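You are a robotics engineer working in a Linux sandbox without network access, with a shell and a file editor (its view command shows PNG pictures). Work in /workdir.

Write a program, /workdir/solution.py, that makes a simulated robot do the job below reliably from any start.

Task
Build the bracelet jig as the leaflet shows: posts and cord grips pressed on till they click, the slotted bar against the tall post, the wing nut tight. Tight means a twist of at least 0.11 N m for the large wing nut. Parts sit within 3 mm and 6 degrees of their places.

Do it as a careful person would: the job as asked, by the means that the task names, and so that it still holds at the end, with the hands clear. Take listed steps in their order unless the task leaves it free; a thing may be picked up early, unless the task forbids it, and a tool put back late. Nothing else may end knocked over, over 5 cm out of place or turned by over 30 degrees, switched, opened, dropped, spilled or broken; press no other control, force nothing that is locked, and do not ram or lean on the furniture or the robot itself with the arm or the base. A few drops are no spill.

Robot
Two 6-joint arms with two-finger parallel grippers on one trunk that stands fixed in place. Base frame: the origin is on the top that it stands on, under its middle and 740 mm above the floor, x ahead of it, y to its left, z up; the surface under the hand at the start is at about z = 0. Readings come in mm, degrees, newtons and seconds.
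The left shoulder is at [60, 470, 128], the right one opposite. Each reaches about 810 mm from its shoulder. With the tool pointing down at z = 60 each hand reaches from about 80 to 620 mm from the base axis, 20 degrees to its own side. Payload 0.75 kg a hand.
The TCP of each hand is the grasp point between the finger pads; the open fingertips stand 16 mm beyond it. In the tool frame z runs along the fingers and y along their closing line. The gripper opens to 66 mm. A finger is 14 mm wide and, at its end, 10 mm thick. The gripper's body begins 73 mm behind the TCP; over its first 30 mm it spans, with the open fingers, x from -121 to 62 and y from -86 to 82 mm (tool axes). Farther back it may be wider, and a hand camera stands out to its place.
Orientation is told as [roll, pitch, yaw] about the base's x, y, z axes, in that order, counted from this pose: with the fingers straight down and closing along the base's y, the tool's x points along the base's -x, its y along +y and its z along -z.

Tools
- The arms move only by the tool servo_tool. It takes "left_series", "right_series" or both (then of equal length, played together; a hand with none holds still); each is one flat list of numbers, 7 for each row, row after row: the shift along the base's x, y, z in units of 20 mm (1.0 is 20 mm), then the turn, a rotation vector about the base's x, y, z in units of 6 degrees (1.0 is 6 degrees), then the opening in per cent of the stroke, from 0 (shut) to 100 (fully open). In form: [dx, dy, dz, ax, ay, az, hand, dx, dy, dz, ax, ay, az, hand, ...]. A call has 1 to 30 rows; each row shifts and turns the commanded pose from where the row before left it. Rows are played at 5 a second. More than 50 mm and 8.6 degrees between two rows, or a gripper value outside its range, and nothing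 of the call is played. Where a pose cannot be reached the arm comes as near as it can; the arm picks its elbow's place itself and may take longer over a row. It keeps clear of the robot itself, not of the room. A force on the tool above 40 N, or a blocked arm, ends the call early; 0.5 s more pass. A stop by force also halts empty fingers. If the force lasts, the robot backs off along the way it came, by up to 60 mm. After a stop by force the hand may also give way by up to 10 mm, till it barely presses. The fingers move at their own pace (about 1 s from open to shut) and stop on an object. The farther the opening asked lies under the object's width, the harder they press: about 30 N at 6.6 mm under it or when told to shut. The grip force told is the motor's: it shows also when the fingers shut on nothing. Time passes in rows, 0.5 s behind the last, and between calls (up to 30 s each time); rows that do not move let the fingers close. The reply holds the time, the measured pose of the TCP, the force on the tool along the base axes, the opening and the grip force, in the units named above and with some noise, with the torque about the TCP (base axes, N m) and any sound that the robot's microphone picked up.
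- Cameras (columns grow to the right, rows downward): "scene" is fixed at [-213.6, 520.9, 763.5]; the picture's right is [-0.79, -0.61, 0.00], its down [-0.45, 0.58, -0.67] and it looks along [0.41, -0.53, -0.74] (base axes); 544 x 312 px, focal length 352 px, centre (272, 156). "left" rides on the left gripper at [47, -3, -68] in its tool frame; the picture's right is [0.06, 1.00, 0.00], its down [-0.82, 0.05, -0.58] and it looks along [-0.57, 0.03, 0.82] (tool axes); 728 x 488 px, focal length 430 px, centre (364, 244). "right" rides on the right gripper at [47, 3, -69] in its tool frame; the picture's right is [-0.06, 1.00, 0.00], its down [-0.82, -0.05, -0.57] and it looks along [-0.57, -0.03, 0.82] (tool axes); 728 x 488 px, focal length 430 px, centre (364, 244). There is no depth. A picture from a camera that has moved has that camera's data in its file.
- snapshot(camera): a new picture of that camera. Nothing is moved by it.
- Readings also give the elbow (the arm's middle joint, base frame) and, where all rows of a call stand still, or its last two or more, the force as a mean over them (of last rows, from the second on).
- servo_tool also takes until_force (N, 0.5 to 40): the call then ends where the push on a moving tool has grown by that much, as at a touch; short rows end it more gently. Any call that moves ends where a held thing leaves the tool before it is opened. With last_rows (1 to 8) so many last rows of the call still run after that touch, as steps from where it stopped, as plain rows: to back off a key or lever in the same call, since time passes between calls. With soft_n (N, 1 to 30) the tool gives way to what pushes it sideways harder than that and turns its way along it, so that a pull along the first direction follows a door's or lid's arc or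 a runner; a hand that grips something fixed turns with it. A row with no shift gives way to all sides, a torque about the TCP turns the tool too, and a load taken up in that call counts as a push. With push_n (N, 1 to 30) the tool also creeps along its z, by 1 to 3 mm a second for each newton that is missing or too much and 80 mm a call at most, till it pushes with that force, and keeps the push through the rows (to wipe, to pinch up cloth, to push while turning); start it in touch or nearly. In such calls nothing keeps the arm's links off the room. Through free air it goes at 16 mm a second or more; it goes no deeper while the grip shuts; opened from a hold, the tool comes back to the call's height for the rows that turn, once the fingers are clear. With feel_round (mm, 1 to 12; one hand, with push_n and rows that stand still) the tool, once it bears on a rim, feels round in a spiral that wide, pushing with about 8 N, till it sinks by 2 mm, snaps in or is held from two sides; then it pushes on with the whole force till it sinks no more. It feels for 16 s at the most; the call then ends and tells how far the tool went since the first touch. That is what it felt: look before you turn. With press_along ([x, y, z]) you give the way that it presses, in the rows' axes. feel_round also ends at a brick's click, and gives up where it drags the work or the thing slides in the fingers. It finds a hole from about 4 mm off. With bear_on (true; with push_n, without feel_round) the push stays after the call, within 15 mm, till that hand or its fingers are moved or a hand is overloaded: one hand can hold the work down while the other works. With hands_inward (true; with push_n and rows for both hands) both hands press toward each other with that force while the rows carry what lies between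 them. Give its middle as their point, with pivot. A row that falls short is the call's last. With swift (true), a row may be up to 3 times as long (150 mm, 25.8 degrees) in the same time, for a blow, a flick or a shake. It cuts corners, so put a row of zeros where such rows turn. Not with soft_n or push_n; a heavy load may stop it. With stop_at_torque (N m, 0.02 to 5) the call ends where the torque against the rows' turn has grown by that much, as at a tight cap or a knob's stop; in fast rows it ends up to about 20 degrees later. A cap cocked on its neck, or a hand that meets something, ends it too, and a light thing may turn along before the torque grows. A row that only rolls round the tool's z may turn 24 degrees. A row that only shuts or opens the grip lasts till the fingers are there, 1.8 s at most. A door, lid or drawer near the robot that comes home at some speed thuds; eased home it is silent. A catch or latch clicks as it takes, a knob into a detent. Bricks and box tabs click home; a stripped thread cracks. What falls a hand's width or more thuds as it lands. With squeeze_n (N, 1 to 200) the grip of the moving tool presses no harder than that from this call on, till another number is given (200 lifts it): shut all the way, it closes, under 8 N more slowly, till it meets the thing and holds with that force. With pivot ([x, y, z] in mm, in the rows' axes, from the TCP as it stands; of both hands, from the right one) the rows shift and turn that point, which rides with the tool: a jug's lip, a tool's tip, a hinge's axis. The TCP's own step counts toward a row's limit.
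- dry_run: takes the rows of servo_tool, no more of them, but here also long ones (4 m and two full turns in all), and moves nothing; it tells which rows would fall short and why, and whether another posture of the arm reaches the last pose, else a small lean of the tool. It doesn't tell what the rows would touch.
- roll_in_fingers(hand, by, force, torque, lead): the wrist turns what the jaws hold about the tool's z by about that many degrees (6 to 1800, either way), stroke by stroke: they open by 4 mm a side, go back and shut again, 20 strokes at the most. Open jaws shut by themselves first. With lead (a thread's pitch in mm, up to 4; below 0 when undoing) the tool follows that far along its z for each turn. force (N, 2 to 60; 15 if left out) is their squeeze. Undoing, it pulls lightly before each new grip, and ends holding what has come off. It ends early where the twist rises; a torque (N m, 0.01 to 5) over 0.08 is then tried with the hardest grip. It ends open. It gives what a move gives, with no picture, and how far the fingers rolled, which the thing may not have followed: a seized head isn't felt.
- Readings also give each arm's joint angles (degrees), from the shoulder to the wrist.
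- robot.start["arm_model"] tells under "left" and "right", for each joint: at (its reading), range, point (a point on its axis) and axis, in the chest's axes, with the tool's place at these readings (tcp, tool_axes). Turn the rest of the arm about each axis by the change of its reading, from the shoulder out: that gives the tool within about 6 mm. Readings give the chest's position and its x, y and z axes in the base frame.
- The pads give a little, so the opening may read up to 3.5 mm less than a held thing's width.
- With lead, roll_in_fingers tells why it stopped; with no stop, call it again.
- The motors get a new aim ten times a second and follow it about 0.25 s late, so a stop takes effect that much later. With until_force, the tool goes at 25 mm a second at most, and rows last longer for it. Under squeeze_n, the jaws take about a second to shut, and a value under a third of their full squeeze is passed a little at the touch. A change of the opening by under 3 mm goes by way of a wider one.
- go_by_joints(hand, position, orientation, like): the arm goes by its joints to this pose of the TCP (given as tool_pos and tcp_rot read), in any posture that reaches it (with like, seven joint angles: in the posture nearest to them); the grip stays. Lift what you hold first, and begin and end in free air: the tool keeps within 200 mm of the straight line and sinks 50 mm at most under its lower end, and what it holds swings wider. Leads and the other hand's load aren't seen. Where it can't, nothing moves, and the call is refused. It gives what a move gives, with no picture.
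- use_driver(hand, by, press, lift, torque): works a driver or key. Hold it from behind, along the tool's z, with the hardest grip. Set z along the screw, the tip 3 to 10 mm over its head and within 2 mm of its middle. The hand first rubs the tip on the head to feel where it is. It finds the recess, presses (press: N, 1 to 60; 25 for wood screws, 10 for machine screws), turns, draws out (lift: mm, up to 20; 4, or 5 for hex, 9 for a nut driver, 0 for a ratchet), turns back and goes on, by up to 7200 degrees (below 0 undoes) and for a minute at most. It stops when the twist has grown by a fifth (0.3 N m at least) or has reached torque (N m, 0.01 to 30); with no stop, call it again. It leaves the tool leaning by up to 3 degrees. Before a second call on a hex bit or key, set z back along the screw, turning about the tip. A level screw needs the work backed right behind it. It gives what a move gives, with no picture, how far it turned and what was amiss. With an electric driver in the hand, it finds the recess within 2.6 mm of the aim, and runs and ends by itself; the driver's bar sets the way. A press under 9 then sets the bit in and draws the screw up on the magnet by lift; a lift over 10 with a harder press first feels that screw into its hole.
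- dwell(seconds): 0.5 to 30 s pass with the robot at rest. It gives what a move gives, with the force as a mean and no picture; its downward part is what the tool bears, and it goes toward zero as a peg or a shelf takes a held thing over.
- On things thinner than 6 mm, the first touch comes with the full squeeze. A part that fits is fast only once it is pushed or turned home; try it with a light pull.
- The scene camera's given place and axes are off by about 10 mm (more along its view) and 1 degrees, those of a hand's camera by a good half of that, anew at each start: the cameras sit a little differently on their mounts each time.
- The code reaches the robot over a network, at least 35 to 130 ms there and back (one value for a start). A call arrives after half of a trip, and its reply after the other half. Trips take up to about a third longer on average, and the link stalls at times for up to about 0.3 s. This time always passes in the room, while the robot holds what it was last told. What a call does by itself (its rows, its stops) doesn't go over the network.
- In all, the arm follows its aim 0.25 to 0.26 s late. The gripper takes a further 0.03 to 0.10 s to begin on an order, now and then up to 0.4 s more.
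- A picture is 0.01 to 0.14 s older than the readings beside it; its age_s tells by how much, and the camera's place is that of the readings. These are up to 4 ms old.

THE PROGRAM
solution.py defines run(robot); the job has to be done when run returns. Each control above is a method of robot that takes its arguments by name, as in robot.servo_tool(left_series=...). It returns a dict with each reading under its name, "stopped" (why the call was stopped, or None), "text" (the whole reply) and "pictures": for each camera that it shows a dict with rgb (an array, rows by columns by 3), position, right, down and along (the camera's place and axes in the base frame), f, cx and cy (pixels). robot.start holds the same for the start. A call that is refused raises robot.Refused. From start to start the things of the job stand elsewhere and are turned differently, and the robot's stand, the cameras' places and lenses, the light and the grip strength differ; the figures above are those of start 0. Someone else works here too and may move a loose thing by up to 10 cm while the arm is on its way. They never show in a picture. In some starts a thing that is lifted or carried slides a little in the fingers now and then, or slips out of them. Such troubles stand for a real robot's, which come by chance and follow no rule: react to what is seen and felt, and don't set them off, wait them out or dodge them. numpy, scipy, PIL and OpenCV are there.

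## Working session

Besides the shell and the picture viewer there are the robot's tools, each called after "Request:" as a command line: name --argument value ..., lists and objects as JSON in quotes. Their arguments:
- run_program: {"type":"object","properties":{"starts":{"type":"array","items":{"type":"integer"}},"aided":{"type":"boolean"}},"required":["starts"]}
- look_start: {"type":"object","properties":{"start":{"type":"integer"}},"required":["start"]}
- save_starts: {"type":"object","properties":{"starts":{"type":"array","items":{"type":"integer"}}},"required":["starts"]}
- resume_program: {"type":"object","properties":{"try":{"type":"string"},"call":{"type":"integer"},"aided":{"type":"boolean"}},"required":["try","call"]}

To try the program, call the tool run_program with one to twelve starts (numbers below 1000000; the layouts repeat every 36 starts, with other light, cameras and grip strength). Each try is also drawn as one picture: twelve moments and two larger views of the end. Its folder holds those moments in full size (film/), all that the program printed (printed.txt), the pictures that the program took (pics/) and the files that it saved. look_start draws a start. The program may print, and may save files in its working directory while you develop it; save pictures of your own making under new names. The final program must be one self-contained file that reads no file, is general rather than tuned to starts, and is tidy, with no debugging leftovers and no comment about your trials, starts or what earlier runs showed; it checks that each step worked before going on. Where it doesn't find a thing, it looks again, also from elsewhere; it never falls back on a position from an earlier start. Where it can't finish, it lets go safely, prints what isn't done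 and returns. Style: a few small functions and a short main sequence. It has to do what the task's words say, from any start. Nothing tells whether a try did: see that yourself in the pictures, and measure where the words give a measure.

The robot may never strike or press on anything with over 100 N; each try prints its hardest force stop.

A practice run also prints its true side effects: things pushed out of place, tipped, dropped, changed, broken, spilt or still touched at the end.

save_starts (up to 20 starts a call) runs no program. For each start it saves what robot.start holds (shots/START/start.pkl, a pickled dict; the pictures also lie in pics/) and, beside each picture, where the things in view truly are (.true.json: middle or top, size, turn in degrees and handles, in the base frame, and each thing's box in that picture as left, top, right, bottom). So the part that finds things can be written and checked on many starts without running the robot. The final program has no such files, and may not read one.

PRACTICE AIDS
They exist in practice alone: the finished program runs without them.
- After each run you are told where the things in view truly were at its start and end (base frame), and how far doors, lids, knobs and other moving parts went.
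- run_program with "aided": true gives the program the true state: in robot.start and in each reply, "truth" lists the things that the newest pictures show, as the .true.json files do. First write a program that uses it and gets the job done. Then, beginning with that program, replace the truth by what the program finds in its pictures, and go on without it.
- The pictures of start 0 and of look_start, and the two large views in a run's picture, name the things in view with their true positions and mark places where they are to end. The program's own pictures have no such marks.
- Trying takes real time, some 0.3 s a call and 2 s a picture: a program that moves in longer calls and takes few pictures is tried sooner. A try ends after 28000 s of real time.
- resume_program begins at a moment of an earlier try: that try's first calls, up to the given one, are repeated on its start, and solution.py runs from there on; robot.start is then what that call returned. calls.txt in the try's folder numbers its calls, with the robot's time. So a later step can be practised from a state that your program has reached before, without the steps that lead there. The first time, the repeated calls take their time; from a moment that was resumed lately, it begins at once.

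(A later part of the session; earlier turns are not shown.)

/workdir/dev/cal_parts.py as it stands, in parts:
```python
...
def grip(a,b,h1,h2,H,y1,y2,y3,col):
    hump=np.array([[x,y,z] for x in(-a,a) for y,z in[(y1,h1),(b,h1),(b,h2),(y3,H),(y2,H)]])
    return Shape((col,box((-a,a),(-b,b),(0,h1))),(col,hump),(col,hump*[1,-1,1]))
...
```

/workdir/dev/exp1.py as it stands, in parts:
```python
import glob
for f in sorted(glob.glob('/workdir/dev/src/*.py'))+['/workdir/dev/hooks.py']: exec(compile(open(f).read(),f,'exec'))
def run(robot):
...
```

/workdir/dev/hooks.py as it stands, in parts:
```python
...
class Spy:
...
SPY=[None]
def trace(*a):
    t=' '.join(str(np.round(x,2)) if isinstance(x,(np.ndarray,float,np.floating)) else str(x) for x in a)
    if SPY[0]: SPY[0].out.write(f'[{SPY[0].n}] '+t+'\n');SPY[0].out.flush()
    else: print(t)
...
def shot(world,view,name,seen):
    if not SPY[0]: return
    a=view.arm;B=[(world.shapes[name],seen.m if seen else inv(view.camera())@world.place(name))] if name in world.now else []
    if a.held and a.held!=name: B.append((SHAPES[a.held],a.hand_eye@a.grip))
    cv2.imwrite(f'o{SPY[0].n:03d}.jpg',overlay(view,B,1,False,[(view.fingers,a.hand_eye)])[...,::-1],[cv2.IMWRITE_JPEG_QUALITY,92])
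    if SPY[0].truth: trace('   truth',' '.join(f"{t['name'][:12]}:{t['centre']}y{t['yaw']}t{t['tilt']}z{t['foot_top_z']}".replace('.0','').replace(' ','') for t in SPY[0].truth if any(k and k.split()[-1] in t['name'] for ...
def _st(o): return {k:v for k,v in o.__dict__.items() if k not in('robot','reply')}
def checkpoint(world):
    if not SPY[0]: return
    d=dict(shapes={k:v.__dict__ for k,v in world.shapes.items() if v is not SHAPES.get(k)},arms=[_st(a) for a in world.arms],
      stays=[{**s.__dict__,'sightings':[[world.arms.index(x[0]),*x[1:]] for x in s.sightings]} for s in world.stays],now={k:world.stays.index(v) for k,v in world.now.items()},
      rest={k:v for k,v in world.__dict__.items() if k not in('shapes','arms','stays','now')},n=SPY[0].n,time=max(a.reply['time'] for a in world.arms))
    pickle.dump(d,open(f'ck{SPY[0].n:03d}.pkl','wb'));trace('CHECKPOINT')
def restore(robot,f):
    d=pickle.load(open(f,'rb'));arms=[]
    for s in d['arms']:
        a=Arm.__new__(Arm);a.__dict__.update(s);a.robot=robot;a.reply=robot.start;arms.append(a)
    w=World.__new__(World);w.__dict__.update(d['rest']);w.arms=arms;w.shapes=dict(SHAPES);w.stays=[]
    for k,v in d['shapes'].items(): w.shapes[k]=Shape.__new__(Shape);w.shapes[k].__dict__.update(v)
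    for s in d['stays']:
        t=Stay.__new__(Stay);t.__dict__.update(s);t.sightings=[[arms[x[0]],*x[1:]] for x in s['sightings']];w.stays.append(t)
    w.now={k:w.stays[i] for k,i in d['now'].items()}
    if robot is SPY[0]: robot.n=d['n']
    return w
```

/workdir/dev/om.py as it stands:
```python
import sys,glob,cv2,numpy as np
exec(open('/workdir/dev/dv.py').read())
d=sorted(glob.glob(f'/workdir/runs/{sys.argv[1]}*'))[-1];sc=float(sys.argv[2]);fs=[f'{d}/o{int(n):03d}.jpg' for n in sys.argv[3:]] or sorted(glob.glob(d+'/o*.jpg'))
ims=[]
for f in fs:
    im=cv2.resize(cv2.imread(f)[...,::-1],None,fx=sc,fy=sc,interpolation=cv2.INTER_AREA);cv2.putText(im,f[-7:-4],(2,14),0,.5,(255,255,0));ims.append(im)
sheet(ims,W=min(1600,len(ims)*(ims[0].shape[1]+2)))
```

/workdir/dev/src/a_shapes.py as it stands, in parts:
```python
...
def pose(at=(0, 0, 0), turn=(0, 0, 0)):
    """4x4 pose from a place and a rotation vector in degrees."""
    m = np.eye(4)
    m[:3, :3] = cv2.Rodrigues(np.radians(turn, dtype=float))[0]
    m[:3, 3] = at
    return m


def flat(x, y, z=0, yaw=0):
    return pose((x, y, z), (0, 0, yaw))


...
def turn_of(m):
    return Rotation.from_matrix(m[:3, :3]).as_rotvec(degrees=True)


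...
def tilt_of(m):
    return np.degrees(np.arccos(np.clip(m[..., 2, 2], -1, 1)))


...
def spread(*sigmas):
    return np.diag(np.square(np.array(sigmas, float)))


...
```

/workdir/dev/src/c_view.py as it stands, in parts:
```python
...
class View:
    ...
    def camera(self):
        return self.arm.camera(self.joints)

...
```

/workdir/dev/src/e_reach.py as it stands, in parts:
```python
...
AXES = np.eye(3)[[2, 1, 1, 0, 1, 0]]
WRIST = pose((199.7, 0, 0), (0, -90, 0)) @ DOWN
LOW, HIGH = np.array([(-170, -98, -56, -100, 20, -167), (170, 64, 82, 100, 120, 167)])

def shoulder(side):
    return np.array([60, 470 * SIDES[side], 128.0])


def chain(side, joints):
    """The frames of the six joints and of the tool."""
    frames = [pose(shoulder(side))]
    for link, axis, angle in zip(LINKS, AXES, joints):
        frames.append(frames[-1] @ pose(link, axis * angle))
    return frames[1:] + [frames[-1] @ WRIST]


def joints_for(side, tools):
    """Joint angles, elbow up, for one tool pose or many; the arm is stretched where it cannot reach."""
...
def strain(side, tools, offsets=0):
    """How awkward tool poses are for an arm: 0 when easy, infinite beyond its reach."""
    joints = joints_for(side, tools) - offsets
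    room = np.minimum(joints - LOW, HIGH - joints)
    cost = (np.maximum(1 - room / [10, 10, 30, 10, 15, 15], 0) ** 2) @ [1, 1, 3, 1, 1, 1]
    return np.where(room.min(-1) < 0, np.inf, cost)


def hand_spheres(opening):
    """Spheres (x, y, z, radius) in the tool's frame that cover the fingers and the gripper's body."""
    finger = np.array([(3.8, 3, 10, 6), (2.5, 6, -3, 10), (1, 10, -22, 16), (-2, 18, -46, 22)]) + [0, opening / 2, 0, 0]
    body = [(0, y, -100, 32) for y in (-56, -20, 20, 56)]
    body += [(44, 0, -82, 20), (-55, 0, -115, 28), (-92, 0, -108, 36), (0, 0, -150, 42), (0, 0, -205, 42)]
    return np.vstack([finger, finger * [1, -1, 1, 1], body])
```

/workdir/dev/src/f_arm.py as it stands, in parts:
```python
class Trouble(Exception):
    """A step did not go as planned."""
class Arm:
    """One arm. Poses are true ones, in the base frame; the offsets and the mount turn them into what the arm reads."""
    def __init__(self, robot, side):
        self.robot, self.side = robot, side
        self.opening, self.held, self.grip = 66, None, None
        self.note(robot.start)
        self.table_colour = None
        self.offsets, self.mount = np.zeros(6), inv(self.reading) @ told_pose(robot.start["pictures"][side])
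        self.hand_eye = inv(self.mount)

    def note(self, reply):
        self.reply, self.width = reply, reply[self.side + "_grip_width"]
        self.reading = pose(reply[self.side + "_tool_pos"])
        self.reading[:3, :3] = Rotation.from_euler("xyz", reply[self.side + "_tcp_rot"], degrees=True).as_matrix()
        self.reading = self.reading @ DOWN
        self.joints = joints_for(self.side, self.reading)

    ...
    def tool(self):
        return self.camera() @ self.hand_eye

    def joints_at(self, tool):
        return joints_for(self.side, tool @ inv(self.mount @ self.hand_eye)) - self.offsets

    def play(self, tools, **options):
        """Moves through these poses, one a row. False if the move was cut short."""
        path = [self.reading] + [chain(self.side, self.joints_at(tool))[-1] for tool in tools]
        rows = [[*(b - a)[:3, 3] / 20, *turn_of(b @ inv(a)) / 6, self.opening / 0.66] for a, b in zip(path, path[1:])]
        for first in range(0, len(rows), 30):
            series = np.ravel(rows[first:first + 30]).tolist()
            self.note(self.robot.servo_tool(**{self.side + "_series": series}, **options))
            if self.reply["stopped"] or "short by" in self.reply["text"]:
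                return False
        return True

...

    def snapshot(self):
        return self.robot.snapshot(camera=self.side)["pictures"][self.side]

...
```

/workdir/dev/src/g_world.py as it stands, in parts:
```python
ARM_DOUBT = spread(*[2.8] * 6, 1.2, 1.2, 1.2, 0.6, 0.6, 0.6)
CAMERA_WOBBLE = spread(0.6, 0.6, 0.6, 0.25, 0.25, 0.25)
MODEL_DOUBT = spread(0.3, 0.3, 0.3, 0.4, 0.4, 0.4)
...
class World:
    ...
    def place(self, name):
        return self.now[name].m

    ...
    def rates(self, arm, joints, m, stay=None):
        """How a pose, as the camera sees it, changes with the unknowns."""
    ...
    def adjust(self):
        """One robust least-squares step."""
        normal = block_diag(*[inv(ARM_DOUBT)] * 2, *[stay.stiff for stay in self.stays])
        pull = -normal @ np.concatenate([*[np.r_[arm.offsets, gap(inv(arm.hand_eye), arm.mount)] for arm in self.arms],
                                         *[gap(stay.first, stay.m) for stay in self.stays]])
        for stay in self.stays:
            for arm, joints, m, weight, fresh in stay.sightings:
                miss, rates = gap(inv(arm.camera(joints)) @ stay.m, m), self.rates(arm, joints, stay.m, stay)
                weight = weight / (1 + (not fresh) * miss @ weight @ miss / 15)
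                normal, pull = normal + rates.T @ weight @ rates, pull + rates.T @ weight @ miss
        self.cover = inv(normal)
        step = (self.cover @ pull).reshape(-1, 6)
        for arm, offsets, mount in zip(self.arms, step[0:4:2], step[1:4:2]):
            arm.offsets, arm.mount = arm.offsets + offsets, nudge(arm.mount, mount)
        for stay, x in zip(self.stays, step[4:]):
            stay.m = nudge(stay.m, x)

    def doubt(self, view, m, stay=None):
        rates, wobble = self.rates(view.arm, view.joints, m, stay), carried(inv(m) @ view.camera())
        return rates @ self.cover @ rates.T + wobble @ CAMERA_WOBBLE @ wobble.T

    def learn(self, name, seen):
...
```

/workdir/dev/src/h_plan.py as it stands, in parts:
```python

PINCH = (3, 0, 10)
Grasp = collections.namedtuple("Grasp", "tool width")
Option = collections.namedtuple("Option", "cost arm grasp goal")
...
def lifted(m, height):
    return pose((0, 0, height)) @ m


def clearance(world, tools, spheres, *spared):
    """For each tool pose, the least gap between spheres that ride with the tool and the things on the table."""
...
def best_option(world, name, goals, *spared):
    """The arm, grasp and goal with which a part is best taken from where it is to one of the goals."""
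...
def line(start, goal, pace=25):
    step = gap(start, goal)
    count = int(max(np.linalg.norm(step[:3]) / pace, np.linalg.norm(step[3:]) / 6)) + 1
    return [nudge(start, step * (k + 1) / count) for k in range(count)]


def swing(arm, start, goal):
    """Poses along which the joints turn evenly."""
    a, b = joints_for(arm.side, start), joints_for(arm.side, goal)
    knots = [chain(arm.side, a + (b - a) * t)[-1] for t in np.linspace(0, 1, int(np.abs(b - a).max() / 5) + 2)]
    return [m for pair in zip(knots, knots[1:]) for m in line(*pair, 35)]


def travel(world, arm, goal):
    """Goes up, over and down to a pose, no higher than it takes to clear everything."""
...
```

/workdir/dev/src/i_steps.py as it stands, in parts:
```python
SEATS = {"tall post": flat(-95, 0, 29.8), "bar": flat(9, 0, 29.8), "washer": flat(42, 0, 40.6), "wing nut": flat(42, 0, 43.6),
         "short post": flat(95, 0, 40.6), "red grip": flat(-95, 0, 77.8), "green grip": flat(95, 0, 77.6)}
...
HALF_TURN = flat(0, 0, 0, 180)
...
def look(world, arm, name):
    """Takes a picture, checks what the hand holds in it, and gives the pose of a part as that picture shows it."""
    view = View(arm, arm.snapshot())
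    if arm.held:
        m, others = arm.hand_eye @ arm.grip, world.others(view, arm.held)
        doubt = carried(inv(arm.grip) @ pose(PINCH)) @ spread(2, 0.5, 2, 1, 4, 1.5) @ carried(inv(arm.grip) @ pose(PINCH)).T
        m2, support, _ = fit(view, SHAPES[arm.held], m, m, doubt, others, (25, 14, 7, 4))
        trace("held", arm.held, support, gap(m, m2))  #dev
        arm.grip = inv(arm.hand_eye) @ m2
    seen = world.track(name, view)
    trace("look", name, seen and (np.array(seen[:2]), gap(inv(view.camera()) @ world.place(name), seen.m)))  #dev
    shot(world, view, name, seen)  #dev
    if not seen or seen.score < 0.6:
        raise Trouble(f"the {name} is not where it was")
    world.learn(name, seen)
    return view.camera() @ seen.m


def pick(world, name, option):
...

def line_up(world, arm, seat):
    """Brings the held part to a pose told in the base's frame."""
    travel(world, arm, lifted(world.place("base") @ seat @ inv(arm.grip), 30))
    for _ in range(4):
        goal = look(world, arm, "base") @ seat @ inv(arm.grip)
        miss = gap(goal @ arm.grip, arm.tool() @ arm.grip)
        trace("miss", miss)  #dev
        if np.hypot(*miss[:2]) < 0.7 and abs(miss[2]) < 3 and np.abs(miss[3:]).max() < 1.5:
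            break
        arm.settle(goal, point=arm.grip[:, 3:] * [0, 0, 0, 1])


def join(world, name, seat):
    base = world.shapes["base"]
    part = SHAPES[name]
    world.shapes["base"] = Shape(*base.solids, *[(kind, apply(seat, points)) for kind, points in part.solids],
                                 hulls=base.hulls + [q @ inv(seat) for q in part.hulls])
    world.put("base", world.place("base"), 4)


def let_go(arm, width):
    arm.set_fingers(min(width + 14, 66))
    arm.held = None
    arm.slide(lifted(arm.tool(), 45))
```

View /workdir/dev/m.png

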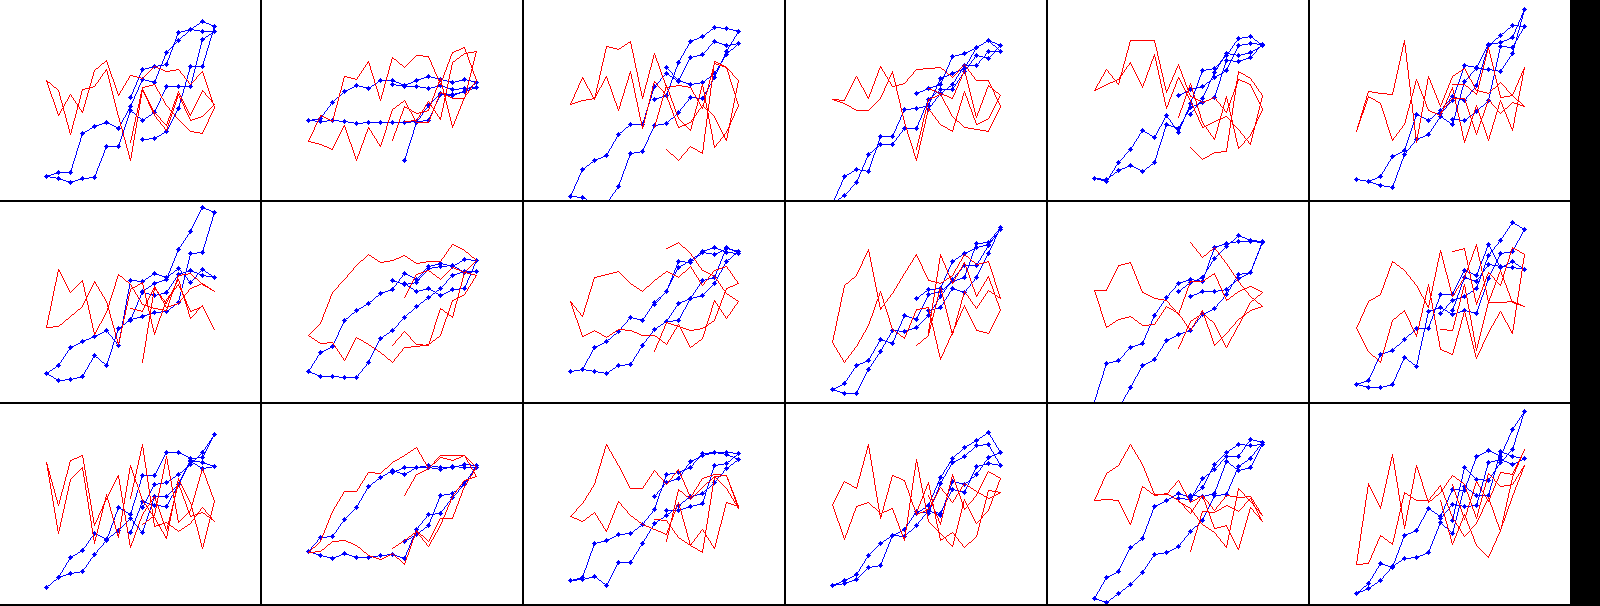

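```bash
cd /workdir/dev; python3 - <<'E'
p='/workdir/dev/src/f_arm.py';s=open(p).read()
a=s.index('    def play(');b=s.index('    def snapshot')
s=s[:a]+'''    def play(self, tools, push=0, **options):
        """Moves through these poses, one a row, while the downward push (N) goes over to the given one.

        Each joint is aimed past its goal by what its friction and the push take up. False if the move was cut short.
        """
        joints = self.joints
        path = [chain(self.side, joints + self.slack + self.push * give(self.side, joints))[-1]]
        for tool, self.push in zip(tools, np.linspace(self.push, push, len(tools) + 1)[1:]):
            before, joints = joints, self.joints_at(tool)
            band = dead_band(self.side, joints)
            self.slack = np.clip(self.slack + 5 * (joints - before), -band, band)
            path.append(chain(self.side, joints + self.slack + self.push * give(self.side, joints))[-1])
        rows = [[*(b - a)[:3, 3] / 20, *turn_of(b @ inv(a)) / 6, self.opening / 0.66] for a, b in zip(path, path[1:])]
        for first in range(0, len(rows), 30):
            series = np.ravel(rows[first:first + 30]).tolist()
            self.note(self.robot.servo_tool(**{self.side + "_series": series}, **options))
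            if self.reply["stopped"] or "short by" in self.reply["text"]:
                self.push = 0
                return False
        return True

    def slide(self, goal, pace=20, **options):
        """Moves in a straight line, at most pace mm a row."""
        return self.play(line(self.tool(), goal, pace), **options)

    def settle(self, goal, within=(0.5, 1.2), point=np.eye(4), tries=8):
        """Corrects till a point of the tool is near enough its goal (sideways, in height)."""
        for _ in range(tries):
            miss = ((goal - self.tool()) @ point)[:3, 3]
            if np.hypot(*miss[:2]) < within[0] and abs(miss[2]) < within[1] and abs(gap(self.tool(), goal)[3:]).max() < 1:
                return True
            if not self.slide(goal):
                break
        return False

    def set_fingers(self, opening, **options):
        self.opening = opening
        self.note(self.robot.servo_tool(**{self.side + "_series": [0] * 6 + [opening / 0.66]}, **options))

'''+s[b:]
s=s.replace("        self.note(robot.start)\n","        self.slack, self.push = np.zeros(6), 0\n        self.note(robot.start)\n")
open(p,'w').write(s)
p='/workdir/dev/src/e_reach.py';s=open(p).read()
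s=s.replace('''def hand_spheres''','''def give(side, joints):
    """How many degrees each joint must be aimed past its place for the tool to push down with one newton."""
    *frames, tool = chain(side, joints)
    levers = [-np.cross(f[:3, :3] @ axis, (tool @ pose(PINCH) - f)[:3, 3])[2] for f, axis in zip(frames, AXES)]
    return levers / STIFFNESS / 1000


def dead_band(side, joints):
    """How far each joint's aim can go either way before friction lets it follow (somewhat less, to be safe)."""
    reach = np.hypot(*(chain(side, joints)[-1][:3, 3] - shoulder(side))[:2])
    return np.array([0.07, 0.0015 * reach, 0.27, 0.07, 0.17, 0.1])


def hand_spheres''').replace('LOW, HIGH =','STIFFNESS = np.array([1.0, 1.9, 3.0, 0.6, 1.0, 0.6])\nPINCH = (3, 0, 10)\nLOW, HIGH =')
open(p,'w').write(s)
p='/workdir/dev/src/h_plan.py';s=open(p).read()
s=s.replace('PINCH = (3, 0, 10)\n','').replace('line(*pair, 35)','line(*pair, 30)')
open(p,'w').write(s)
p='/workdir/dev/hooks.py';s=open(p).read()
s=s.replace("a=Arm.__new__(Arm);","a=Arm.__new__(Arm);a.slack=np.zeros(6);a.push=0;")
open(p,'w').write(s)
E
cat > ../solution.py <<'E'
import glob
for f in sorted(glob.glob('/workdir/dev/src/*.py'))+['/workdir/dev/hooks.py']: exec(compile(open(f).read(),f,'exec'))
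def run(robot):
    robot=SPY[0]=Spy(robot);world=restore(robot,'/workdir/runs/013_start10/ck036.pkl');arm=world.arms[1]
    n='tall post';seats=[SEATS[n],SEATS[n]@HALF_TURN]
    b=world.place('base');seat=min(seats,key=lambda s:strain('right',b@s@inv(arm.grip))+abs(joints_for('right',b@s@inv(arm.grip))[5])/1e3)
    line_up(world,arm,lifted(seat,16));checkpoint(world)
    goal=lifted(arm.tool(),-16)
    arm.slide(lifted(goal,8),pace=3)
    look(world,arm,'base');checkpoint(world)
    arm.slide(goal,pace=3)
    look(world,arm,'base');checkpoint(world)
    for F in (5,10,15,20,25,30):
        arm.play([arm.tool()]*2,push=F)
    look(world,arm,'base')
    arm.play([arm.tool()]*4,push=0);checkpoint(world)
    let_go(arm,18);join(world,n,SEATS[n]);look(world,arm,'base');checkpoint(world)
E
```

```text
(no output)
```

Request:
resume_program --try "013_start10" --call 36 --aided true

```text
start 10: the program ran to its end; ended at 126 s after 21 calls; force stops 2, the hardest at 49 N; side effects: none; picture: runs/015_start10/film.png
truly, at the start (base frame, mm): ruled jig base middle [243.0, -13.0, 27.0], turned -1.0 degrees; slotted jig bar middle [204.0, 145.0, 12.0], turned -88.0 degrees; nylon washer middle [225.0, -134.0, 18.0], turned -68.0 degrees; tall jig post middle [117.0, -225.0, 29.0], turned 122.0 degrees; large wing nut middle [308.0, -196.0, 8.0], turned 71.0 degrees; short jig post middle [40.0, 188.0, 23.0], turned 82.0 degrees; cord grip middle [103.0, 266.0, 12.0], turned -48.0 degrees; cord grip middle [207.0, -305.0, 12.0], turned 116.0 degrees; jig leaflet middle [502.0, 138.0, 133.0], turned -96.0 degrees; hardware rest middle [235.0, -159.0, 8.0], turned -68.0 degrees; masking tape roll middle [570.0, 450.0, 12.0], turned -90.0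 degrees
truly, at the end (base frame, mm): ruled jig base middle [248.0, -15.0, 27.0], turned 0.0 degrees; slotted jig bar middle [204.0, 145.0, 12.0], turned -88.0 degrees; tall jig post middle [153.0, -15.0, 59.0], turned -1.0 degrees; short jig post middle [40.0, 188.0, 23.0], turned 82.0 degrees; cord grip middle [103.0, 266.0, 12.0], turned -48.0 degrees; sealed paste pot middle [550.0, 550.0, 42.0], turned -90.0 degrees; jig leaflet middle [502.0, 138.0, 133.0], turned -96.0 degrees; masking tape roll middle [570.0, 450.0, 12.0], turned -90.0 degrees
```

```bash
cd /workdir/dev; cat > tr.sh <<'E'
#!/bin/bash
d=$(ls -d /workdir/runs/$1* | tail -1); grep -v "  try" $d/trace.txt | sed -e 's/array(//g' -e 's/  */ /g' | sed -n "${2:-1},${3:-400}p" | cut -c1-${4:-300}
E
chmod +x tr.sh; ./tr.sh 015
```

```text
[36] travel right [147.04 -11.17 131.01] 18
 #37 servo r n29 d[ 33.9 219.2 53.4] -> [143.4, -5.8, 130.6] [0.4, 0.8, 96.1] F[-2.2, -11.1, -3.2] Tz0.02 w17.1 
[38] held tall post 0.85 [-0.01 -0.37 -1.31 -0.36 0.09 -0.25]
[38] look base ([0.94, 0.61]), [-1.25, -0.04, 0.72, 0.3 , 0.12, -0.07]))
[38] truth ruledjigba:[243,-13,27]y-1t0z[0,54] talljigpos:[150,-13,100]y-1t2z[70,130] shortjigpo:[40,188,23]y82t0z[0,47]
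[38] miss [ 2.03 -1.62 24.84 -3.01 -0.72 -0.29]
 #39 servo r n2 d[ -0.3 -2.2 -15.5] -> [141.4, -5.8, 106.7] [0.7, -2.1, 96.2] F[2.1, 14.3, -0.3] Tz0.0 w17.1 
 #40 servo r n1 d[ 0.7 -1. -0.4] -> [141.5, -6.8, 106.1] [0.6, -2.3, 96.3] F[2.0, 13.9, 0.3] Tz0.0 w17.1 
 #41 servo r n1 d[0.9 1.3 1.1] -> [141.9, -6.9, 106.3] [0.6, -2.3, 96.2] F[0.2, -0.6, -4.3] Tz-0.01 w17.1 
[42] held tall post 0.87 [ 0.16 0.12 -0.05 0.11 -0.18 0.08]
[42] look base ([0.92, 0.49]), [-0.62, 0.54, 0.53, 0.23, 0.07, -0.11]))
[42] truth ruledjigba:[243,-13,27]y-1t0z[0,54] talljigpos:[148,-13,75]y0t1z[46,105] shortjigpo:[40,188,23]y82t0z[0,47]
[42] miss [ 0.28 -0.56 -0.1 0.14 -0.15 0.15]
[42] CHECKPOINT
 #43 servo r n3 d[ -0.3 -1.9 -20.4] -> [142.2, -7.5, 98.6] [0.8, -2.8, 96.1] F[-0.2, 1.8, 4.2] Tz0.05 w17.1 
[44] held tall post 0.88 [ 0. -0.02 0.02 -0.01 -0.01 0.01]
[44] look base ([0.91, 0.5 ]), [-0.31, 0.19, 0.32, 0.2 , 0.04, 0.31]))
[44] truth ruledjigba:[243,-14,27]y0t0z[0,54] talljigpos:[148,-14,68]y0t1z[38,97] shortjigpo:[40,188,23]y82t0z[0,47]
[44] CHECKPOINT
 #45 servo r n3 d[-1.1 0.7 -8.2] -> [143.1, -7.4, 91.7] [0.6, -2.3, 96.0] F[0.0, 0.9, 3.7] Tz-0.01 w17.1 
[46] held tall post 0.85 [ 0.13 0.04 -0.04 0.04 -0.12 -0.01]
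[46] look base ([0.91, 0.46]), [ 0.82, -0.36, 0.13, 0.29, 0.07, 0.41]))
[46] truth ruledjigba:[244,-14,27]y0t0z[0,54] talljigpos:[149,-14,61]y-1t1z[31,90] shortjigpo:[40,188,23]y82t0z[0,47]
[46] CHECKPOINT
 #47 servo r n2 d[ -0.6 -3.6 -12.4] -> [142.6, -7.6, 90.0] [0.4, -2.1, 96.0] F[-1.0, -6.1, 13.2] Tz0.03 w17.1 heard: snap
 #48 servo r n2 d[ -0.7 -4. -12.3] -> [142.6, -7.5, 89.8] [0.4, -2.1, 96.0] F[-0.4, -1.2, 25.0] Tz0.01 w17.1 
 #49 servo r n2 d[ -0.7 -4.3 -12.1] -> [142.3, -7.4, 84.6] [0.6, -1.5, 96.0] F[-0.7, -9.4, 27.8] Tz0.02 w17.3 
 #50 servo r n2 d[ -0.8 -4.7 -11.9] -> [142.2, -8.1, 79.4] [0.8, -1.1, 96.0] F[-0.2, 4.0, 35.0] Tz0.06 w17.1 
 #51 servo r n2 d[ -0.9 -5.1 -11.6] -> [142.6, -8.3, 79.6] [0.8, -1.1, 95.9] F[0.9, 5.1, 3.2] Tz0.03 w16.8 stopped in row 2 (right hand): the force on the tool passed its limit at 43 N (the readings are from after the stop); the commanded pose is now the measured one
 #52 servo r n2 d[ -4.6 -27.5 -71.1] -> [142.6, -8.3, 79.5] [0.7, -1.1, 95.9] F[1.7, 3.9, 3.7] Tz0.02 w17.2 stopped in row 2 (right hand): the force on the tool passed its limit at 49 N (the readings are from after the stop); the commanded pose is now the measured one
[53] held tall post 0.85 [-0.12 1.32 10.26 0.45 0.15 0.14]
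[53] look base ([0.93, 0.4 ]), [ 0.47, -0.36, 0.43, 0.38, -0.04, 0.53]))
[53] truth ruledjigba:[244,-14,27]y0t0z[0,55] talljigpos:[149,-15,59]y0t0z[30,88] shortjigpo:[40,188,23]y82t0z[0,47]
 #54 servo r n4 d[ 0. -0. -0.] -> [142.6, -8.3, 79.5] [0.7, -1.1, 95.9] F[1.4, 4.2, 1.6] Tz0.01 w17.2 
[54] CHECKPOINT
 #55 servo r n1 d[0. 0. 0.] -> [141.7, -8.1, 79.6] [0.9, -1.2, 95.9] F[-1.3, -1.7, 0.0] Tz0.01 w32.1 
 #56 servo r n3 d[ 0.1 1.7 59.2] -> [142.5, -6.6, 127.3] [0.8, -1.5, 96.0] F[-0.2, 1.1, -5.2] Tz-0.04 w32.1 
[57] look base ([0.87, 0.7 ]), [ 4.51, -1.12, 0.35, -0.23, 0.13, 0.12]))
[57] truth ruledjigba:[248,-15,27]y0t0z[0,54]
[57] CHECKPOINT
```

```bash
cd /workdir/dev; sed -i 's/STIFFNESS = np.array(.*/STIFFNESS = np.array([2.0, 3.6, 5.7, 1.2, 2.0, 1.2])/' src/e_reach.py
cat >> src/i_steps.py <<'E'


def fetch(world, name, seats):
    option = best_option(world, name, [world.place("base") @ seat for seat in seats], "base", "rest" if name == "washer" else None)
    trace("option", name, option.cost, option.arm.side, option.grasp.width, tilt_of(option.grasp.tool))  #dev
    pick(world, name, option)
    return option.arm, seats[option.goal]


def press_on(world, name):
    arm, seat = fetch(world, name, [SEATS[name], SEATS[name] @ HALF_TURN])
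    goal = line_up(world, arm, seat, 16)
    arm.slide(goal, pace=3)
    arm.play([goal] * 4, push=14)
    arm.play([arm.tool()] * 3)
    look(world, arm, "base")
    let_go(arm, arm.width)
    join(world, name, SEATS[name])
    look(world, arm, "base")
    checkpoint(world)  #dev


def lay_bar(world):
    arm, seat = fetch(world, "bar", [SEATS["bar"] @ flat(5, 0)])
    goal = line_up(world, arm, seat, 28)
    arm.slide(lifted(goal, 4), pace=3)
    goal = look(world, arm, "base") @ seat @ flat(-8, 0) @ inv(arm.grip)
    arm.slide(lifted(goal, 4), pace=2)
    arm.slide(lifted(goal, -1), pace=2)
    look(world, arm, "base")
    let_go(arm, arm.width)
    join(world, "bar", SEATS["bar"])
    look(world, arm, "base")
    checkpoint(world)  #dev


def lay_washer(world):
    arm, seat = fetch(world, "washer", [SEATS["washer"] @ flat(0, 0, 0, yaw) for yaw in range(0, 360, 30)])
    goal = line_up(world, arm, seat, 17)
    arm.slide(lifted(goal, 4), pace=3)
    look(world, arm, "base")
    let_go(arm, arm.width)
    join(world, "washer", SEATS["washer"])
    look(world, arm, "base")
    checkpoint(world)  #dev
E
python3 - <<'E'
p='/workdir/dev/src/i_steps.py';s=open(p).read()
a=s.index('def line_up');b=s.index('def join')
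s=s[:a]+'''def line_up(world, arm, seat, height):
    """Brings the held part to a height over a seat told in the base's frame; gives the tool's pose for the seat."""
    travel(world, arm, lifted(world.place("base") @ seat @ inv(arm.grip), height + 25))
    for _ in range(4):
        goal = look(world, arm, "base") @ seat @ inv(arm.grip)
        miss = gap(lifted(goal, height) @ arm.grip, arm.tool() @ arm.grip)
        trace("miss", miss)  #dev
        if np.hypot(*miss[:2]) < 0.8 and abs(miss[2]) < 3 and np.abs(miss[3:]).max() < 1.5:
            break
        arm.settle(lifted(goal, height), point=arm.grip[:, 3:])
    return goal


'''+s[b:]
open(p,'w').write(s)
E
cat > ../solution.py <<'E'
import glob
for f in sorted(glob.glob('/workdir/dev/src/*.py'))+['/workdir/dev/hooks.py']: exec(compile(open(f).read(),f,'exec'))
def run(robot):
    robot=SPY[0]=Spy(robot);world=restore(robot,'/workdir/runs/013_start10/ck027.pkl')
    press_on(world,'tall post');lay_bar(world);lay_washer(world)
    arm,seat=fetch(world,'wing nut',[SEATS['wing nut']@flat(0,0,0,y) for y in range(0,360,30)])
    line_up(world,arm,seat,14);checkpoint(world)
E
```

```text
(no output)
```

Request:
resume_program --try "013_start10" --call 27 --aided true

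```text
start 10: the program crashed; ended at 101 s after 13 calls; force stops 0; side effects: jk tall is still touched; picture: runs/016_start10/film.png
truly, at the start (base frame, mm): ruled jig base middle [243.0, -13.0, 27.0], turned -1.0 degrees; slotted jig bar middle [204.0, 145.0, 12.0], turned -88.0 degrees; nylon washer middle [225.0, -134.0, 18.0], turned -68.0 degrees; tall jig post middle [117.0, -225.0, 29.0], turned 122.0 degrees; large wing nut middle [308.0, -196.0, 8.0], turned 71.0 degrees; short jig post middle [40.0, 188.0, 23.0], turned 82.0 degrees; cord grip middle [103.0, 266.0, 12.0], turned -48.0 degrees; cord grip middle [207.0, -305.0, 12.0], turned 116.0 degrees; jig leaflet middle [502.0, 138.0, 133.0], turned -96.0 degrees; hardware rest middle [235.0, -159.0, 8.0], turned -68.0 degrees; masking tape roll middle [570.0, 450.0, 12.0], turned -90.0 degrees
truly, at the end (base frame, mm): ruled jig base middle [243.0, -13.0, 27.0], turned -1.0 degrees; slotted jig bar middle [204.0, 145.0, 12.0], turned -88.0 degrees; tall jig post middle [151.0, -13.0, 93.0], turned 0.0 degrees; short jig post middle [40.0, 188.0, 23.0], turned 82.0 degrees; cord grip middle [103.0, 266.0, 12.0], turned -48.0 degrees; sealed paste pot middle [550.0, 550.0, 42.0], turned -90.0 degrees; jig leaflet middle [502.0, 138.0, 133.0], turned -96.0 degrees; masking tape roll middle [570.0, 450.0, 12.0], turned -90.0 degrees
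Traceback (most recent call last):
  File "solution.py", line 5, in run
    press_on(world,'tall post');lay_bar(world);lay_washer(world)
    ~~~~~~~~^^^^^^^^^^^^^^^^^^^
  File "/workdir/dev/src/i_steps.py", line 102, in press_on
    goal = line_up(world, arm, seat, 16)
  File "/workdir/dev/src/i_steps.py", line 75, in line_up
    arm.settle(lifted(goal, height), point=arm.grip[:, 3:])
    ~~~~~~~~~~^^^^^^^^^^^^^^^^^^^^^^^^^^^^^^^^^^^^^^^^^^^^^
  File "/workdir/dev/src/f_arm.py", line 63, in settle
    miss = ((goal - self.tool()) @ point)[:3, 3]
           ~~~~~~~~~~~~~~~~~~~~~~~~~~~~~~^^^^^^^
IndexError: index 3 is out of bounds for axis 1 with size 1
```

```bash
cd /workdir/dev; ./tr.sh 016 | grep -v "^ #.* n[12] d.*w[0-9.]* $" | sed -e 's/shortjigpo:[^ ]*//'; python3 om.py 016 0.36
```

```text
[27] option tall post 0.0 right 18 180.0
[27] travel right [ 113.64 -227.35 126.01] 18
 #28 servo r n30 d[-25.5 144.4 1.1] -> [231.1, -325.9, 244.6] [0.8, 0.0, 108.8] F[-3.0, -3.8, -4.1] Tz-0.04 w33.9 
 #29 servo r n30 d[-127. 99.8 -25.8] -> [105.5, -225.3, 219.1] [-1.5, -0.3, -142.2] F[1.6, 3.7, 2.4] Tz-0.01 w33.9 
 #30 servo r n4 d[ 0.4 -0.4 -98.5] -> [105.4, -225.3, 123.5] [-1.3, -0.3, -142.7] F[1.1, -0.2, 3.8] Tz-0.01 w33.9 
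[31] look tall post ([0.88, 1. ]), [ 2.43, -1.35, 2.99, -0.19, -0.09, 0.18]))
[31] truth talljigpos:[117,-225,29]y122t0z[0,58] 
 #32 servo r n3 d[ 3.9 3.1 -39.9] -> [109.1, -220.7, 82.4] [-2.2, 0.8, -142.6] F[-0.7, 1.4, 3.8] Tz-0.04 w33.9 
[33] look tall post ([0.91, 1. ]), [ 1.21, 0.36, 1.23, -0.03, -0.17, 0.17]))
[33] truth talljigpos:[117,-225,29]y122t0z[0,58] 
[37] grip True 16.8 [ 0.35 -0.42 -0.1 -0.01 -0.06 0.08]
[38] travel right [146.97 -11.68 127.01] 18
 #39 servo r n28 d[ 33.6 213.9 40.9] -> [144.4, -6.1, 123.6] [0.5, 0.7, 96.2] F[-2.1, -11.7, -2.2] Tz-0.01 w16.8 
[40] held tall post 0.85 [ 0.4 -0.28 -0.13 -0.16 -0.35 -0.44]
[40] look base ([0.94, 0.57]), [-1.26, 0.35, 0.73, 0.36, 0.08, -0.06]))
[40] truth ruledjigba:[243,-13,27]y-1t0z[0,54] talljigpos:[151,-13,93]y0t2z[63,123] 
[40] miss [ 3.45 -1.66 18. -2.63 -0.97 -0.13]
```

View /workdir/dev/m.png

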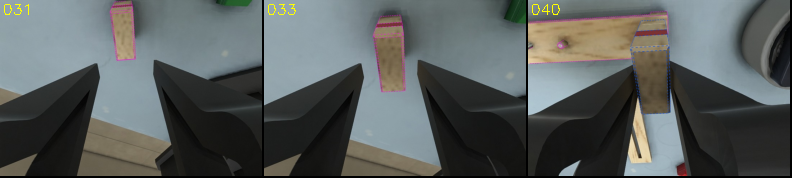

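```bash
cd /workdir/dev; sed -i 's/point=arm.grip\[:, 3:\])/point=arm.grip)/' src/i_steps.py; cat > tr.sh <<'E'
#!/bin/bash
# usage: tr.sh run from_call to_call [v]
d=$(ls -d /workdir/runs/$1* | tail -1); grep -v "  try" $d/trace.txt | sed -e 's/array(//g' -e 's/  */ /g' -e 's/\[ /[/g' -e 's/,//g' -e 's/ servo//' | awk -v a=${2:-0} -v b=${3:-99999} -v v=$4 '{n=$1; gsub(/[^0-9]/,"",n); if(n+0>=a && n+0<=b && (v!="" || $1 !~ /^#/ || $0 ~ /heard|stop|short/)) print}' | cut -c1-260
E
```

```text
(no output)
```

Request:
resume_program --try "013_start10" --call 27 --aided true

```text
start 10: the program crashed; ended at 146 s after 42 calls; force stops 0; side effects: jk bar is still touched; jk bar does not stay where it was left; picture: runs/017_start10/film.png
truly, at the start (base frame, mm): ruled jig base middle [243.0, -13.0, 27.0], turned -1.0 degrees; slotted jig bar middle [204.0, 145.0, 12.0], turned -88.0 degrees; nylon washer middle [225.0, -134.0, 18.0], turned -68.0 degrees; tall jig post middle [117.0, -225.0, 29.0], turned 122.0 degrees; large wing nut middle [308.0, -196.0, 8.0], turned 71.0 degrees; short jig post middle [40.0, 188.0, 23.0], turned 82.0 degrees; cord grip middle [103.0, 266.0, 12.0], turned -48.0 degrees; cord grip middle [207.0, -305.0, 12.0], turned 116.0 degrees; jig leaflet middle [502.0, 138.0, 133.0], turned -96.0 degrees; hardware rest middle [235.0, -159.0, 8.0], turned -68.0 degrees; masking tape roll middle [570.0, 450.0, 12.0], turned -90.0 degrees
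truly, at the end (base frame, mm): ruled jig base middle [243.0, -14.0, 27.0], turned -1.0 degrees; slotted jig bar middle [260.0, -17.0, 89.0], turned -1.0 degrees; nylon washer middle [225.0, -134.0, 18.0], turned -68.0 degrees; tall jig post middle [148.0, -13.0, 59.0], turned -1.0 degrees; short jig post middle [40.0, 188.0, 23.0], turned 82.0 degrees; cord grip middle [103.0, 266.0, 12.0], turned -48.0 degrees; cord grip middle [207.0, -305.0, 12.0], turned 116.0 degrees; hardware rest middle [235.0, -159.0, 8.0], turned -68.0 degrees; jig leaflet middle [502.0, 138.0, 133.0], turned -96.0 degrees
Traceback (most recent call last):
  File "solution.py", line 5, in run
    press_on(world,'tall post');lay_bar(world);lay_washer(world)
                                ~~~~~~~^^^^^^^
  File "/workdir/dev/src/i_steps.py", line 115, in lay_bar
    goal = line_up(world, arm, seat, 28)
  File "/workdir/dev/src/i_steps.py", line 70, in line_up
    goal = look(world, arm, "base") @ seat @ inv(arm.grip)
           ~~~~^^^^^^^^^^^^^^^^^^^^
  File "/workdir/dev/src/i_steps.py", line 42, in look
    raise Trouble(f"the {name} is not where it was")
<run_path>.Trouble: the base is not where it was
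```

```bash
cd /workdir/dev; ./tr.sh 017 40 | sed -e 's/shortjigpo:[^ ]*//'; python3 om.py 017 0.36
```

```text
[40] held tall post 0.83 [0.18 -0.74 -0.16 -0.39 -0.29 -0.25]
[40] look base ([0.94 0.56]) [-1.21 0.41 0.76 0.37 0.09 -0.05]))
[40] truth ruledjigba:[243-1327]y-1t0z[054] talljigpos:[151-1493]y0t2z[63123] 
[40] miss [3.45 -2.49 17.5 -2.81 -1.04 0.04]
[48] held tall post 0.87 [0.02 0.18 -0.09 0.17 -0.04 0.12]
[48] look base ([0.92 0.49]) [-0.67 0.24 0.19 0.31 0.15 -0.06]))
[48] truth ruledjigba:[243-1327]y-1t0z[054] talljigpos:[148-1375]y0t1z[46104] 
[48] miss [0.68 -0.03 -0.69 -0.06 -0.11 0.23]
 #50 r n4 d[-0.8 -4.5 -16.8] -> [141.8 -5.6 90.3] [0.9 -1.8 96.0] F[1.0 4.7 19.1] Tz0.01 w16.9 heard: snap
[52] held tall post 0.87 [-0.04 -0.25 0.02 -0.29 0.04 -0.02]
[52] look base ([0.91 0.46]) [-0.36 -0.38 0.42 0.39 0.09 -0.28]))
[52] truth ruledjigba:[243-1427]y-1t0z[054] talljigpos:[148-1359]y-1t0z[3088] 
[55] look base ([0.94 0.73]) [0.14 -0.75 0.24 -0.35 0.23 -0.25]))
[55] truth ruledjigba:[243-1427]y-1t0z[054]
[55] CHECKPOINT
[55] option bar 0.01 left 42 180.0
[55] travel right [260. -470. 240.] 18
[57] travel left [202.83 151.35 88.03] 18
[60] look bar ([0.97 0.53]) [0.24 0.34 1.25 0.25 0.34 0.11]))
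[60] truth slottedjig:[20414512]y-88t0z[023]
[64] look bar ([0.97 0.45]) [0.26 0.07 0.54 0.06 0.4  0.13]))
[64] truth slottedjig:[20414512]y-88t0z[023]
[66] grip True 40.9 [-0.65 -0.35 0.22 -0.31 -0.13 0.1 ]
[67] travel left [247.17 -16.3 100.58] 18
[69] held bar 0.91 [0.71 0.01 -0.35 -0.11 0.07 0.07]
[69] look base None
[69] truth ruledjigba:[243-1427]y-1t0z[054] slottedjig:[260-1789]y-1t2z[75103]
```

View /workdir/dev/m.png

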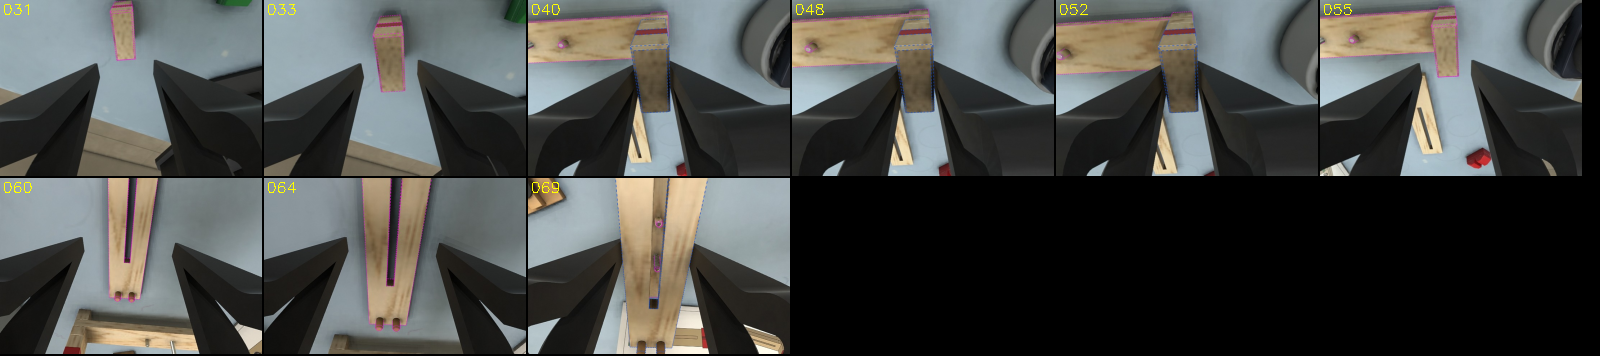

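```bash
cd /workdir/dev; python3 - <<'E'
p='/workdir/dev/src/g_world.py';s=open(p).read()
s=s.replace('CAMERA_WOBBLE = spread(0.6, 0.6, 0.6, 0.25, 0.25, 0.25)','CAMERA_WOBBLE = spread(0.3, 0.3, 0.3, 0.15, 0.15, 0.15)')
s=s.replace('''                weight = weight / (1 + (not fresh) * miss @ weight @ miss / 15)
''','''                weight = weight / (1 + min(np.sum(np.square(joints - arm.joints)[:5]) / 200, 6))
                weight = weight / (1 + (not fresh) * miss @ weight @ miss / 15)
''').replace('"""One robust least-squares step."""','"""One robust least-squares step, in which sightings from near an arm\'s present posture count most."""')
s=s.replace('''        return rates @ self.cover @ rates.T + wobble @ CAMERA_WOBBLE @ wobble.T''','''        return rates @ self.cover @ rates.T + 4 * wobble @ CAMERA_WOBBLE @ wobble.T''')
open(p,'w').write(s)
p='/workdir/dev/src/i_steps.py';s=open(p).read()
s=s.replace('''    if not seen or seen.score < 0.6:
        raise Trouble(f"the {name} is not where it was")
    world.learn(name, seen)
    return view.camera() @ seen.m
''','''    if seen and seen.score < 0.6:
        raise Trouble(f"the {name} is not where it was")
    if seen:
        world.learn(name, seen)
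        trace("  left", gap(inv(view.camera()) @ world.place(name), seen.m))  #dev
    return world.place(name)
''')
s=s.replace('''    travel(world, arm, lifted(world.place("base") @ seat @ inv(arm.grip), height + 25))
    for _ in range(4):''','''    over = lifted(world.place("base") @ seat @ inv(arm.grip), height + 20)
    if arm.held == "bar":
        over = min((over @ flat(0, y) for y in (-50, 50)), key=lambda m: strain(arm.side, m) - clearance(world, m[None], hand_spheres(42)) / 20)
    travel(world, arm, over)
    for _ in range(4):''').replace('''        arm.settle(lifted(goal, height), point=arm.grip)''','''        if np.hypot(*miss[:2]) > 10:
            arm.slide(lifted(goal, height + 15))
        arm.settle(lifted(goal, height), point=arm.grip)''')
open(p,'w').write(s)
p='/workdir/dev/tr.sh';s=open(p).read()
s=s.replace("-e 's/,//g'","-e 's/, / /g'");open(p,'w').write(s)
p='/workdir/dev/hooks.py';s=open(p).read()
s=s.replace("if any(k and k.split()[-1] in t['name'] for k in (name,a.held))","if any(k and (k.split()[-1] if 'post' not in k else k.split()[0]) in t['name'] for k in (name,a.held))");open(p,'w').write(s)
E
sed -i "s#013_start10/ck027#017_start10/ck055#; s/press_on(world,'tall post');//" ../solution.py
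```

```text
(no output)
```

Request:
resume_program --try "017_start10" --call 55 --aided true

```text
start 10: the program crashed; ended at 176 s after 47 calls; force stops 0; side effects: none; picture: runs/018_start10/film.png
truly, at the start (base frame, mm): ruled jig base middle [243.0, -13.0, 27.0], turned -1.0 degrees; slotted jig bar middle [204.0, 145.0, 12.0], turned -88.0 degrees; nylon washer middle [225.0, -134.0, 18.0], turned -68.0 degrees; tall jig post middle [117.0, -225.0, 29.0], turned 122.0 degrees; large wing nut middle [308.0, -196.0, 8.0], turned 71.0 degrees; short jig post middle [40.0, 188.0, 23.0], turned 82.0 degrees; cord grip middle [103.0, 266.0, 12.0], turned -48.0 degrees; cord grip middle [207.0, -305.0, 12.0], turned 116.0 degrees; jig leaflet middle [502.0, 138.0, 133.0], turned -96.0 degrees; hardware rest middle [235.0, -159.0, 8.0], turned -68.0 degrees; masking tape roll middle [570.0, 450.0, 12.0], turned -90.0 degrees
truly, at the end (base frame, mm): ruled jig base middle [241.0, -13.0, 27.0], turned 0.0 degrees; slotted jig bar middle [250.0, -13.0, 42.0], turned -1.0 degrees; nylon washer middle [225.0, -134.0, 18.0], turned -68.0 degrees; tall jig post middle [146.0, -12.0, 59.0], turned -1.0 degrees; short jig post middle [40.0, 188.0, 23.0], turned 82.0 degrees; cord grip middle [103.0, 266.0, 12.0], turned -48.0 degrees; cord grip middle [207.0, -305.0, 12.0], turned 116.0 degrees; hardware rest middle [235.0, -159.0, 8.0], turned -68.0 degrees; jig leaflet middle [502.0, 138.0, 133.0], turned -96.0 degrees
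Traceback (most recent call last):
  File "solution.py", line 5, in run
    lay_bar(world);lay_washer(world)
                   ~~~~~~~~~~^^^^^^^
  File "/workdir/dev/src/i_steps.py", line 135, in lay_washer
    arm, seat = fetch(world, "washer", [SEATS["washer"] @ flat(0, 0, 0, yaw) for yaw in range(0, 360, 30)])
                ~~~~~^^^^^^^^^^^^^^^^^^^^^^^^^^^^^^^^^^^^^^^^^^^^^^^^^^^^^^^^^^^^^^^^^^^^^^^^^^^^^^^^^^^^^^
  File "/workdir/dev/src/i_steps.py", line 103, in fetch
    pick(world, name, option)
    ~~~~^^^^^^^^^^^^^^^^^^^^^
  File "/workdir/dev/src/i_steps.py", line 53, in pick
    park(world, other)
    ~~~~^^^^^^^^^^^^^^
  File "/workdir/dev/src/h_plan.py", line 90, in park
    travel(world, arm, home)
    ~~~~~~^^^^^^^^^^^^^^^^^^
  File "/workdir/dev/src/h_plan.py", line 84, in travel
    raise Trouble(f"the {arm.side} arm could not get to {goal[:3, 3].round()}")
<run_path>.Trouble: the left arm could not get to [260. 470. 240.]
```

```bash
cd /workdir/dev; ./tr.sh 018 66; python3 om.py 018 0.36; head -5 ../runs/017_start10/calls.txt | cut -c1-150
```

```text
[67] grip True 40.6 [-0.2 0.79 -0.01 0.18 0.09 -0.06]
[68] travel left [247.53 34.38 95.74] 18
[70] held bar 0.91 [0.24 0.02 -0.02 -0.55 -0.14 0.02]
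[70] look base None
[70] truth ruledjigba:[242,-14,27]y0t0z[0,54] slottedjig:[256,37,90]y-1t2z[76,104]
[70] miss [-1.44 50.44 20.59 1.46 -0.81 -0.33]
[77] held bar 0.92 [-0.35 0.03 -2.39 0.36 2.03 0.17]
[77] look base None
[77] truth ruledjigba:[242,-14,27]y0t0z[0,54] slottedjig:[257,-13,68]y0t2z[53,83]
[77] miss [-0.14 0.43 -1.9 0.33 2.11 0.36]
[86] held bar 0.91 [0.14 0.03 -0.09 0.01 0.1 0.02]
[86] look base None
[86] truth ruledjigba:[242,-14,27]y0t0z[0,54] slottedjig:[257,-15,71]y-1t0z[59,83]
[86] miss [-0.22 -1.2 0.97 -0.39 -0.05 0.07]
[94] held bar 0.91 [-0. -0.02 -0. -0.09 0.03 -0. ]
[94] look base None
[94] truth ruledjigba:[242,-14,27]y0t0z[0,54] slottedjig:[257,-13,70]y-1t0z[59,82]
[94] miss [-0.17 -0.29 0.34 -0.28 0.09 -0.13]
[96] held bar 0.88 [-0.78 0. 0.05 0.11 -0.09 -0.02]
[96] look base None
[96] truth ruledjigba:[242,-12,27]y0t0z[0,54] slottedjig:[258,-12,47]y-1t1z[35,60]
[99] held bar 0.89 [-0.24 -0.1 0.08 -0.4 -0.08 0. ]
[99] look base None
[99] truth ruledjigba:[241,-13,27]y0t0z[0,54] slottedjig:[250,-13,42]y-1t0z[30,54]
[102] look base None
[102] truth ruledjigba:[241,-13,27]y0t0z[0,54]
[102] CHECKPOINT
[102] option washer 0.0 right 22 180.0
[102] travel left [260. 470. 240.] 0
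1 3.7 s servo_tool
2 5.9 s servo_tool
3 6.0 s snapshot
4 8.7 s servo_tool
5 8.8 s snapshot
```

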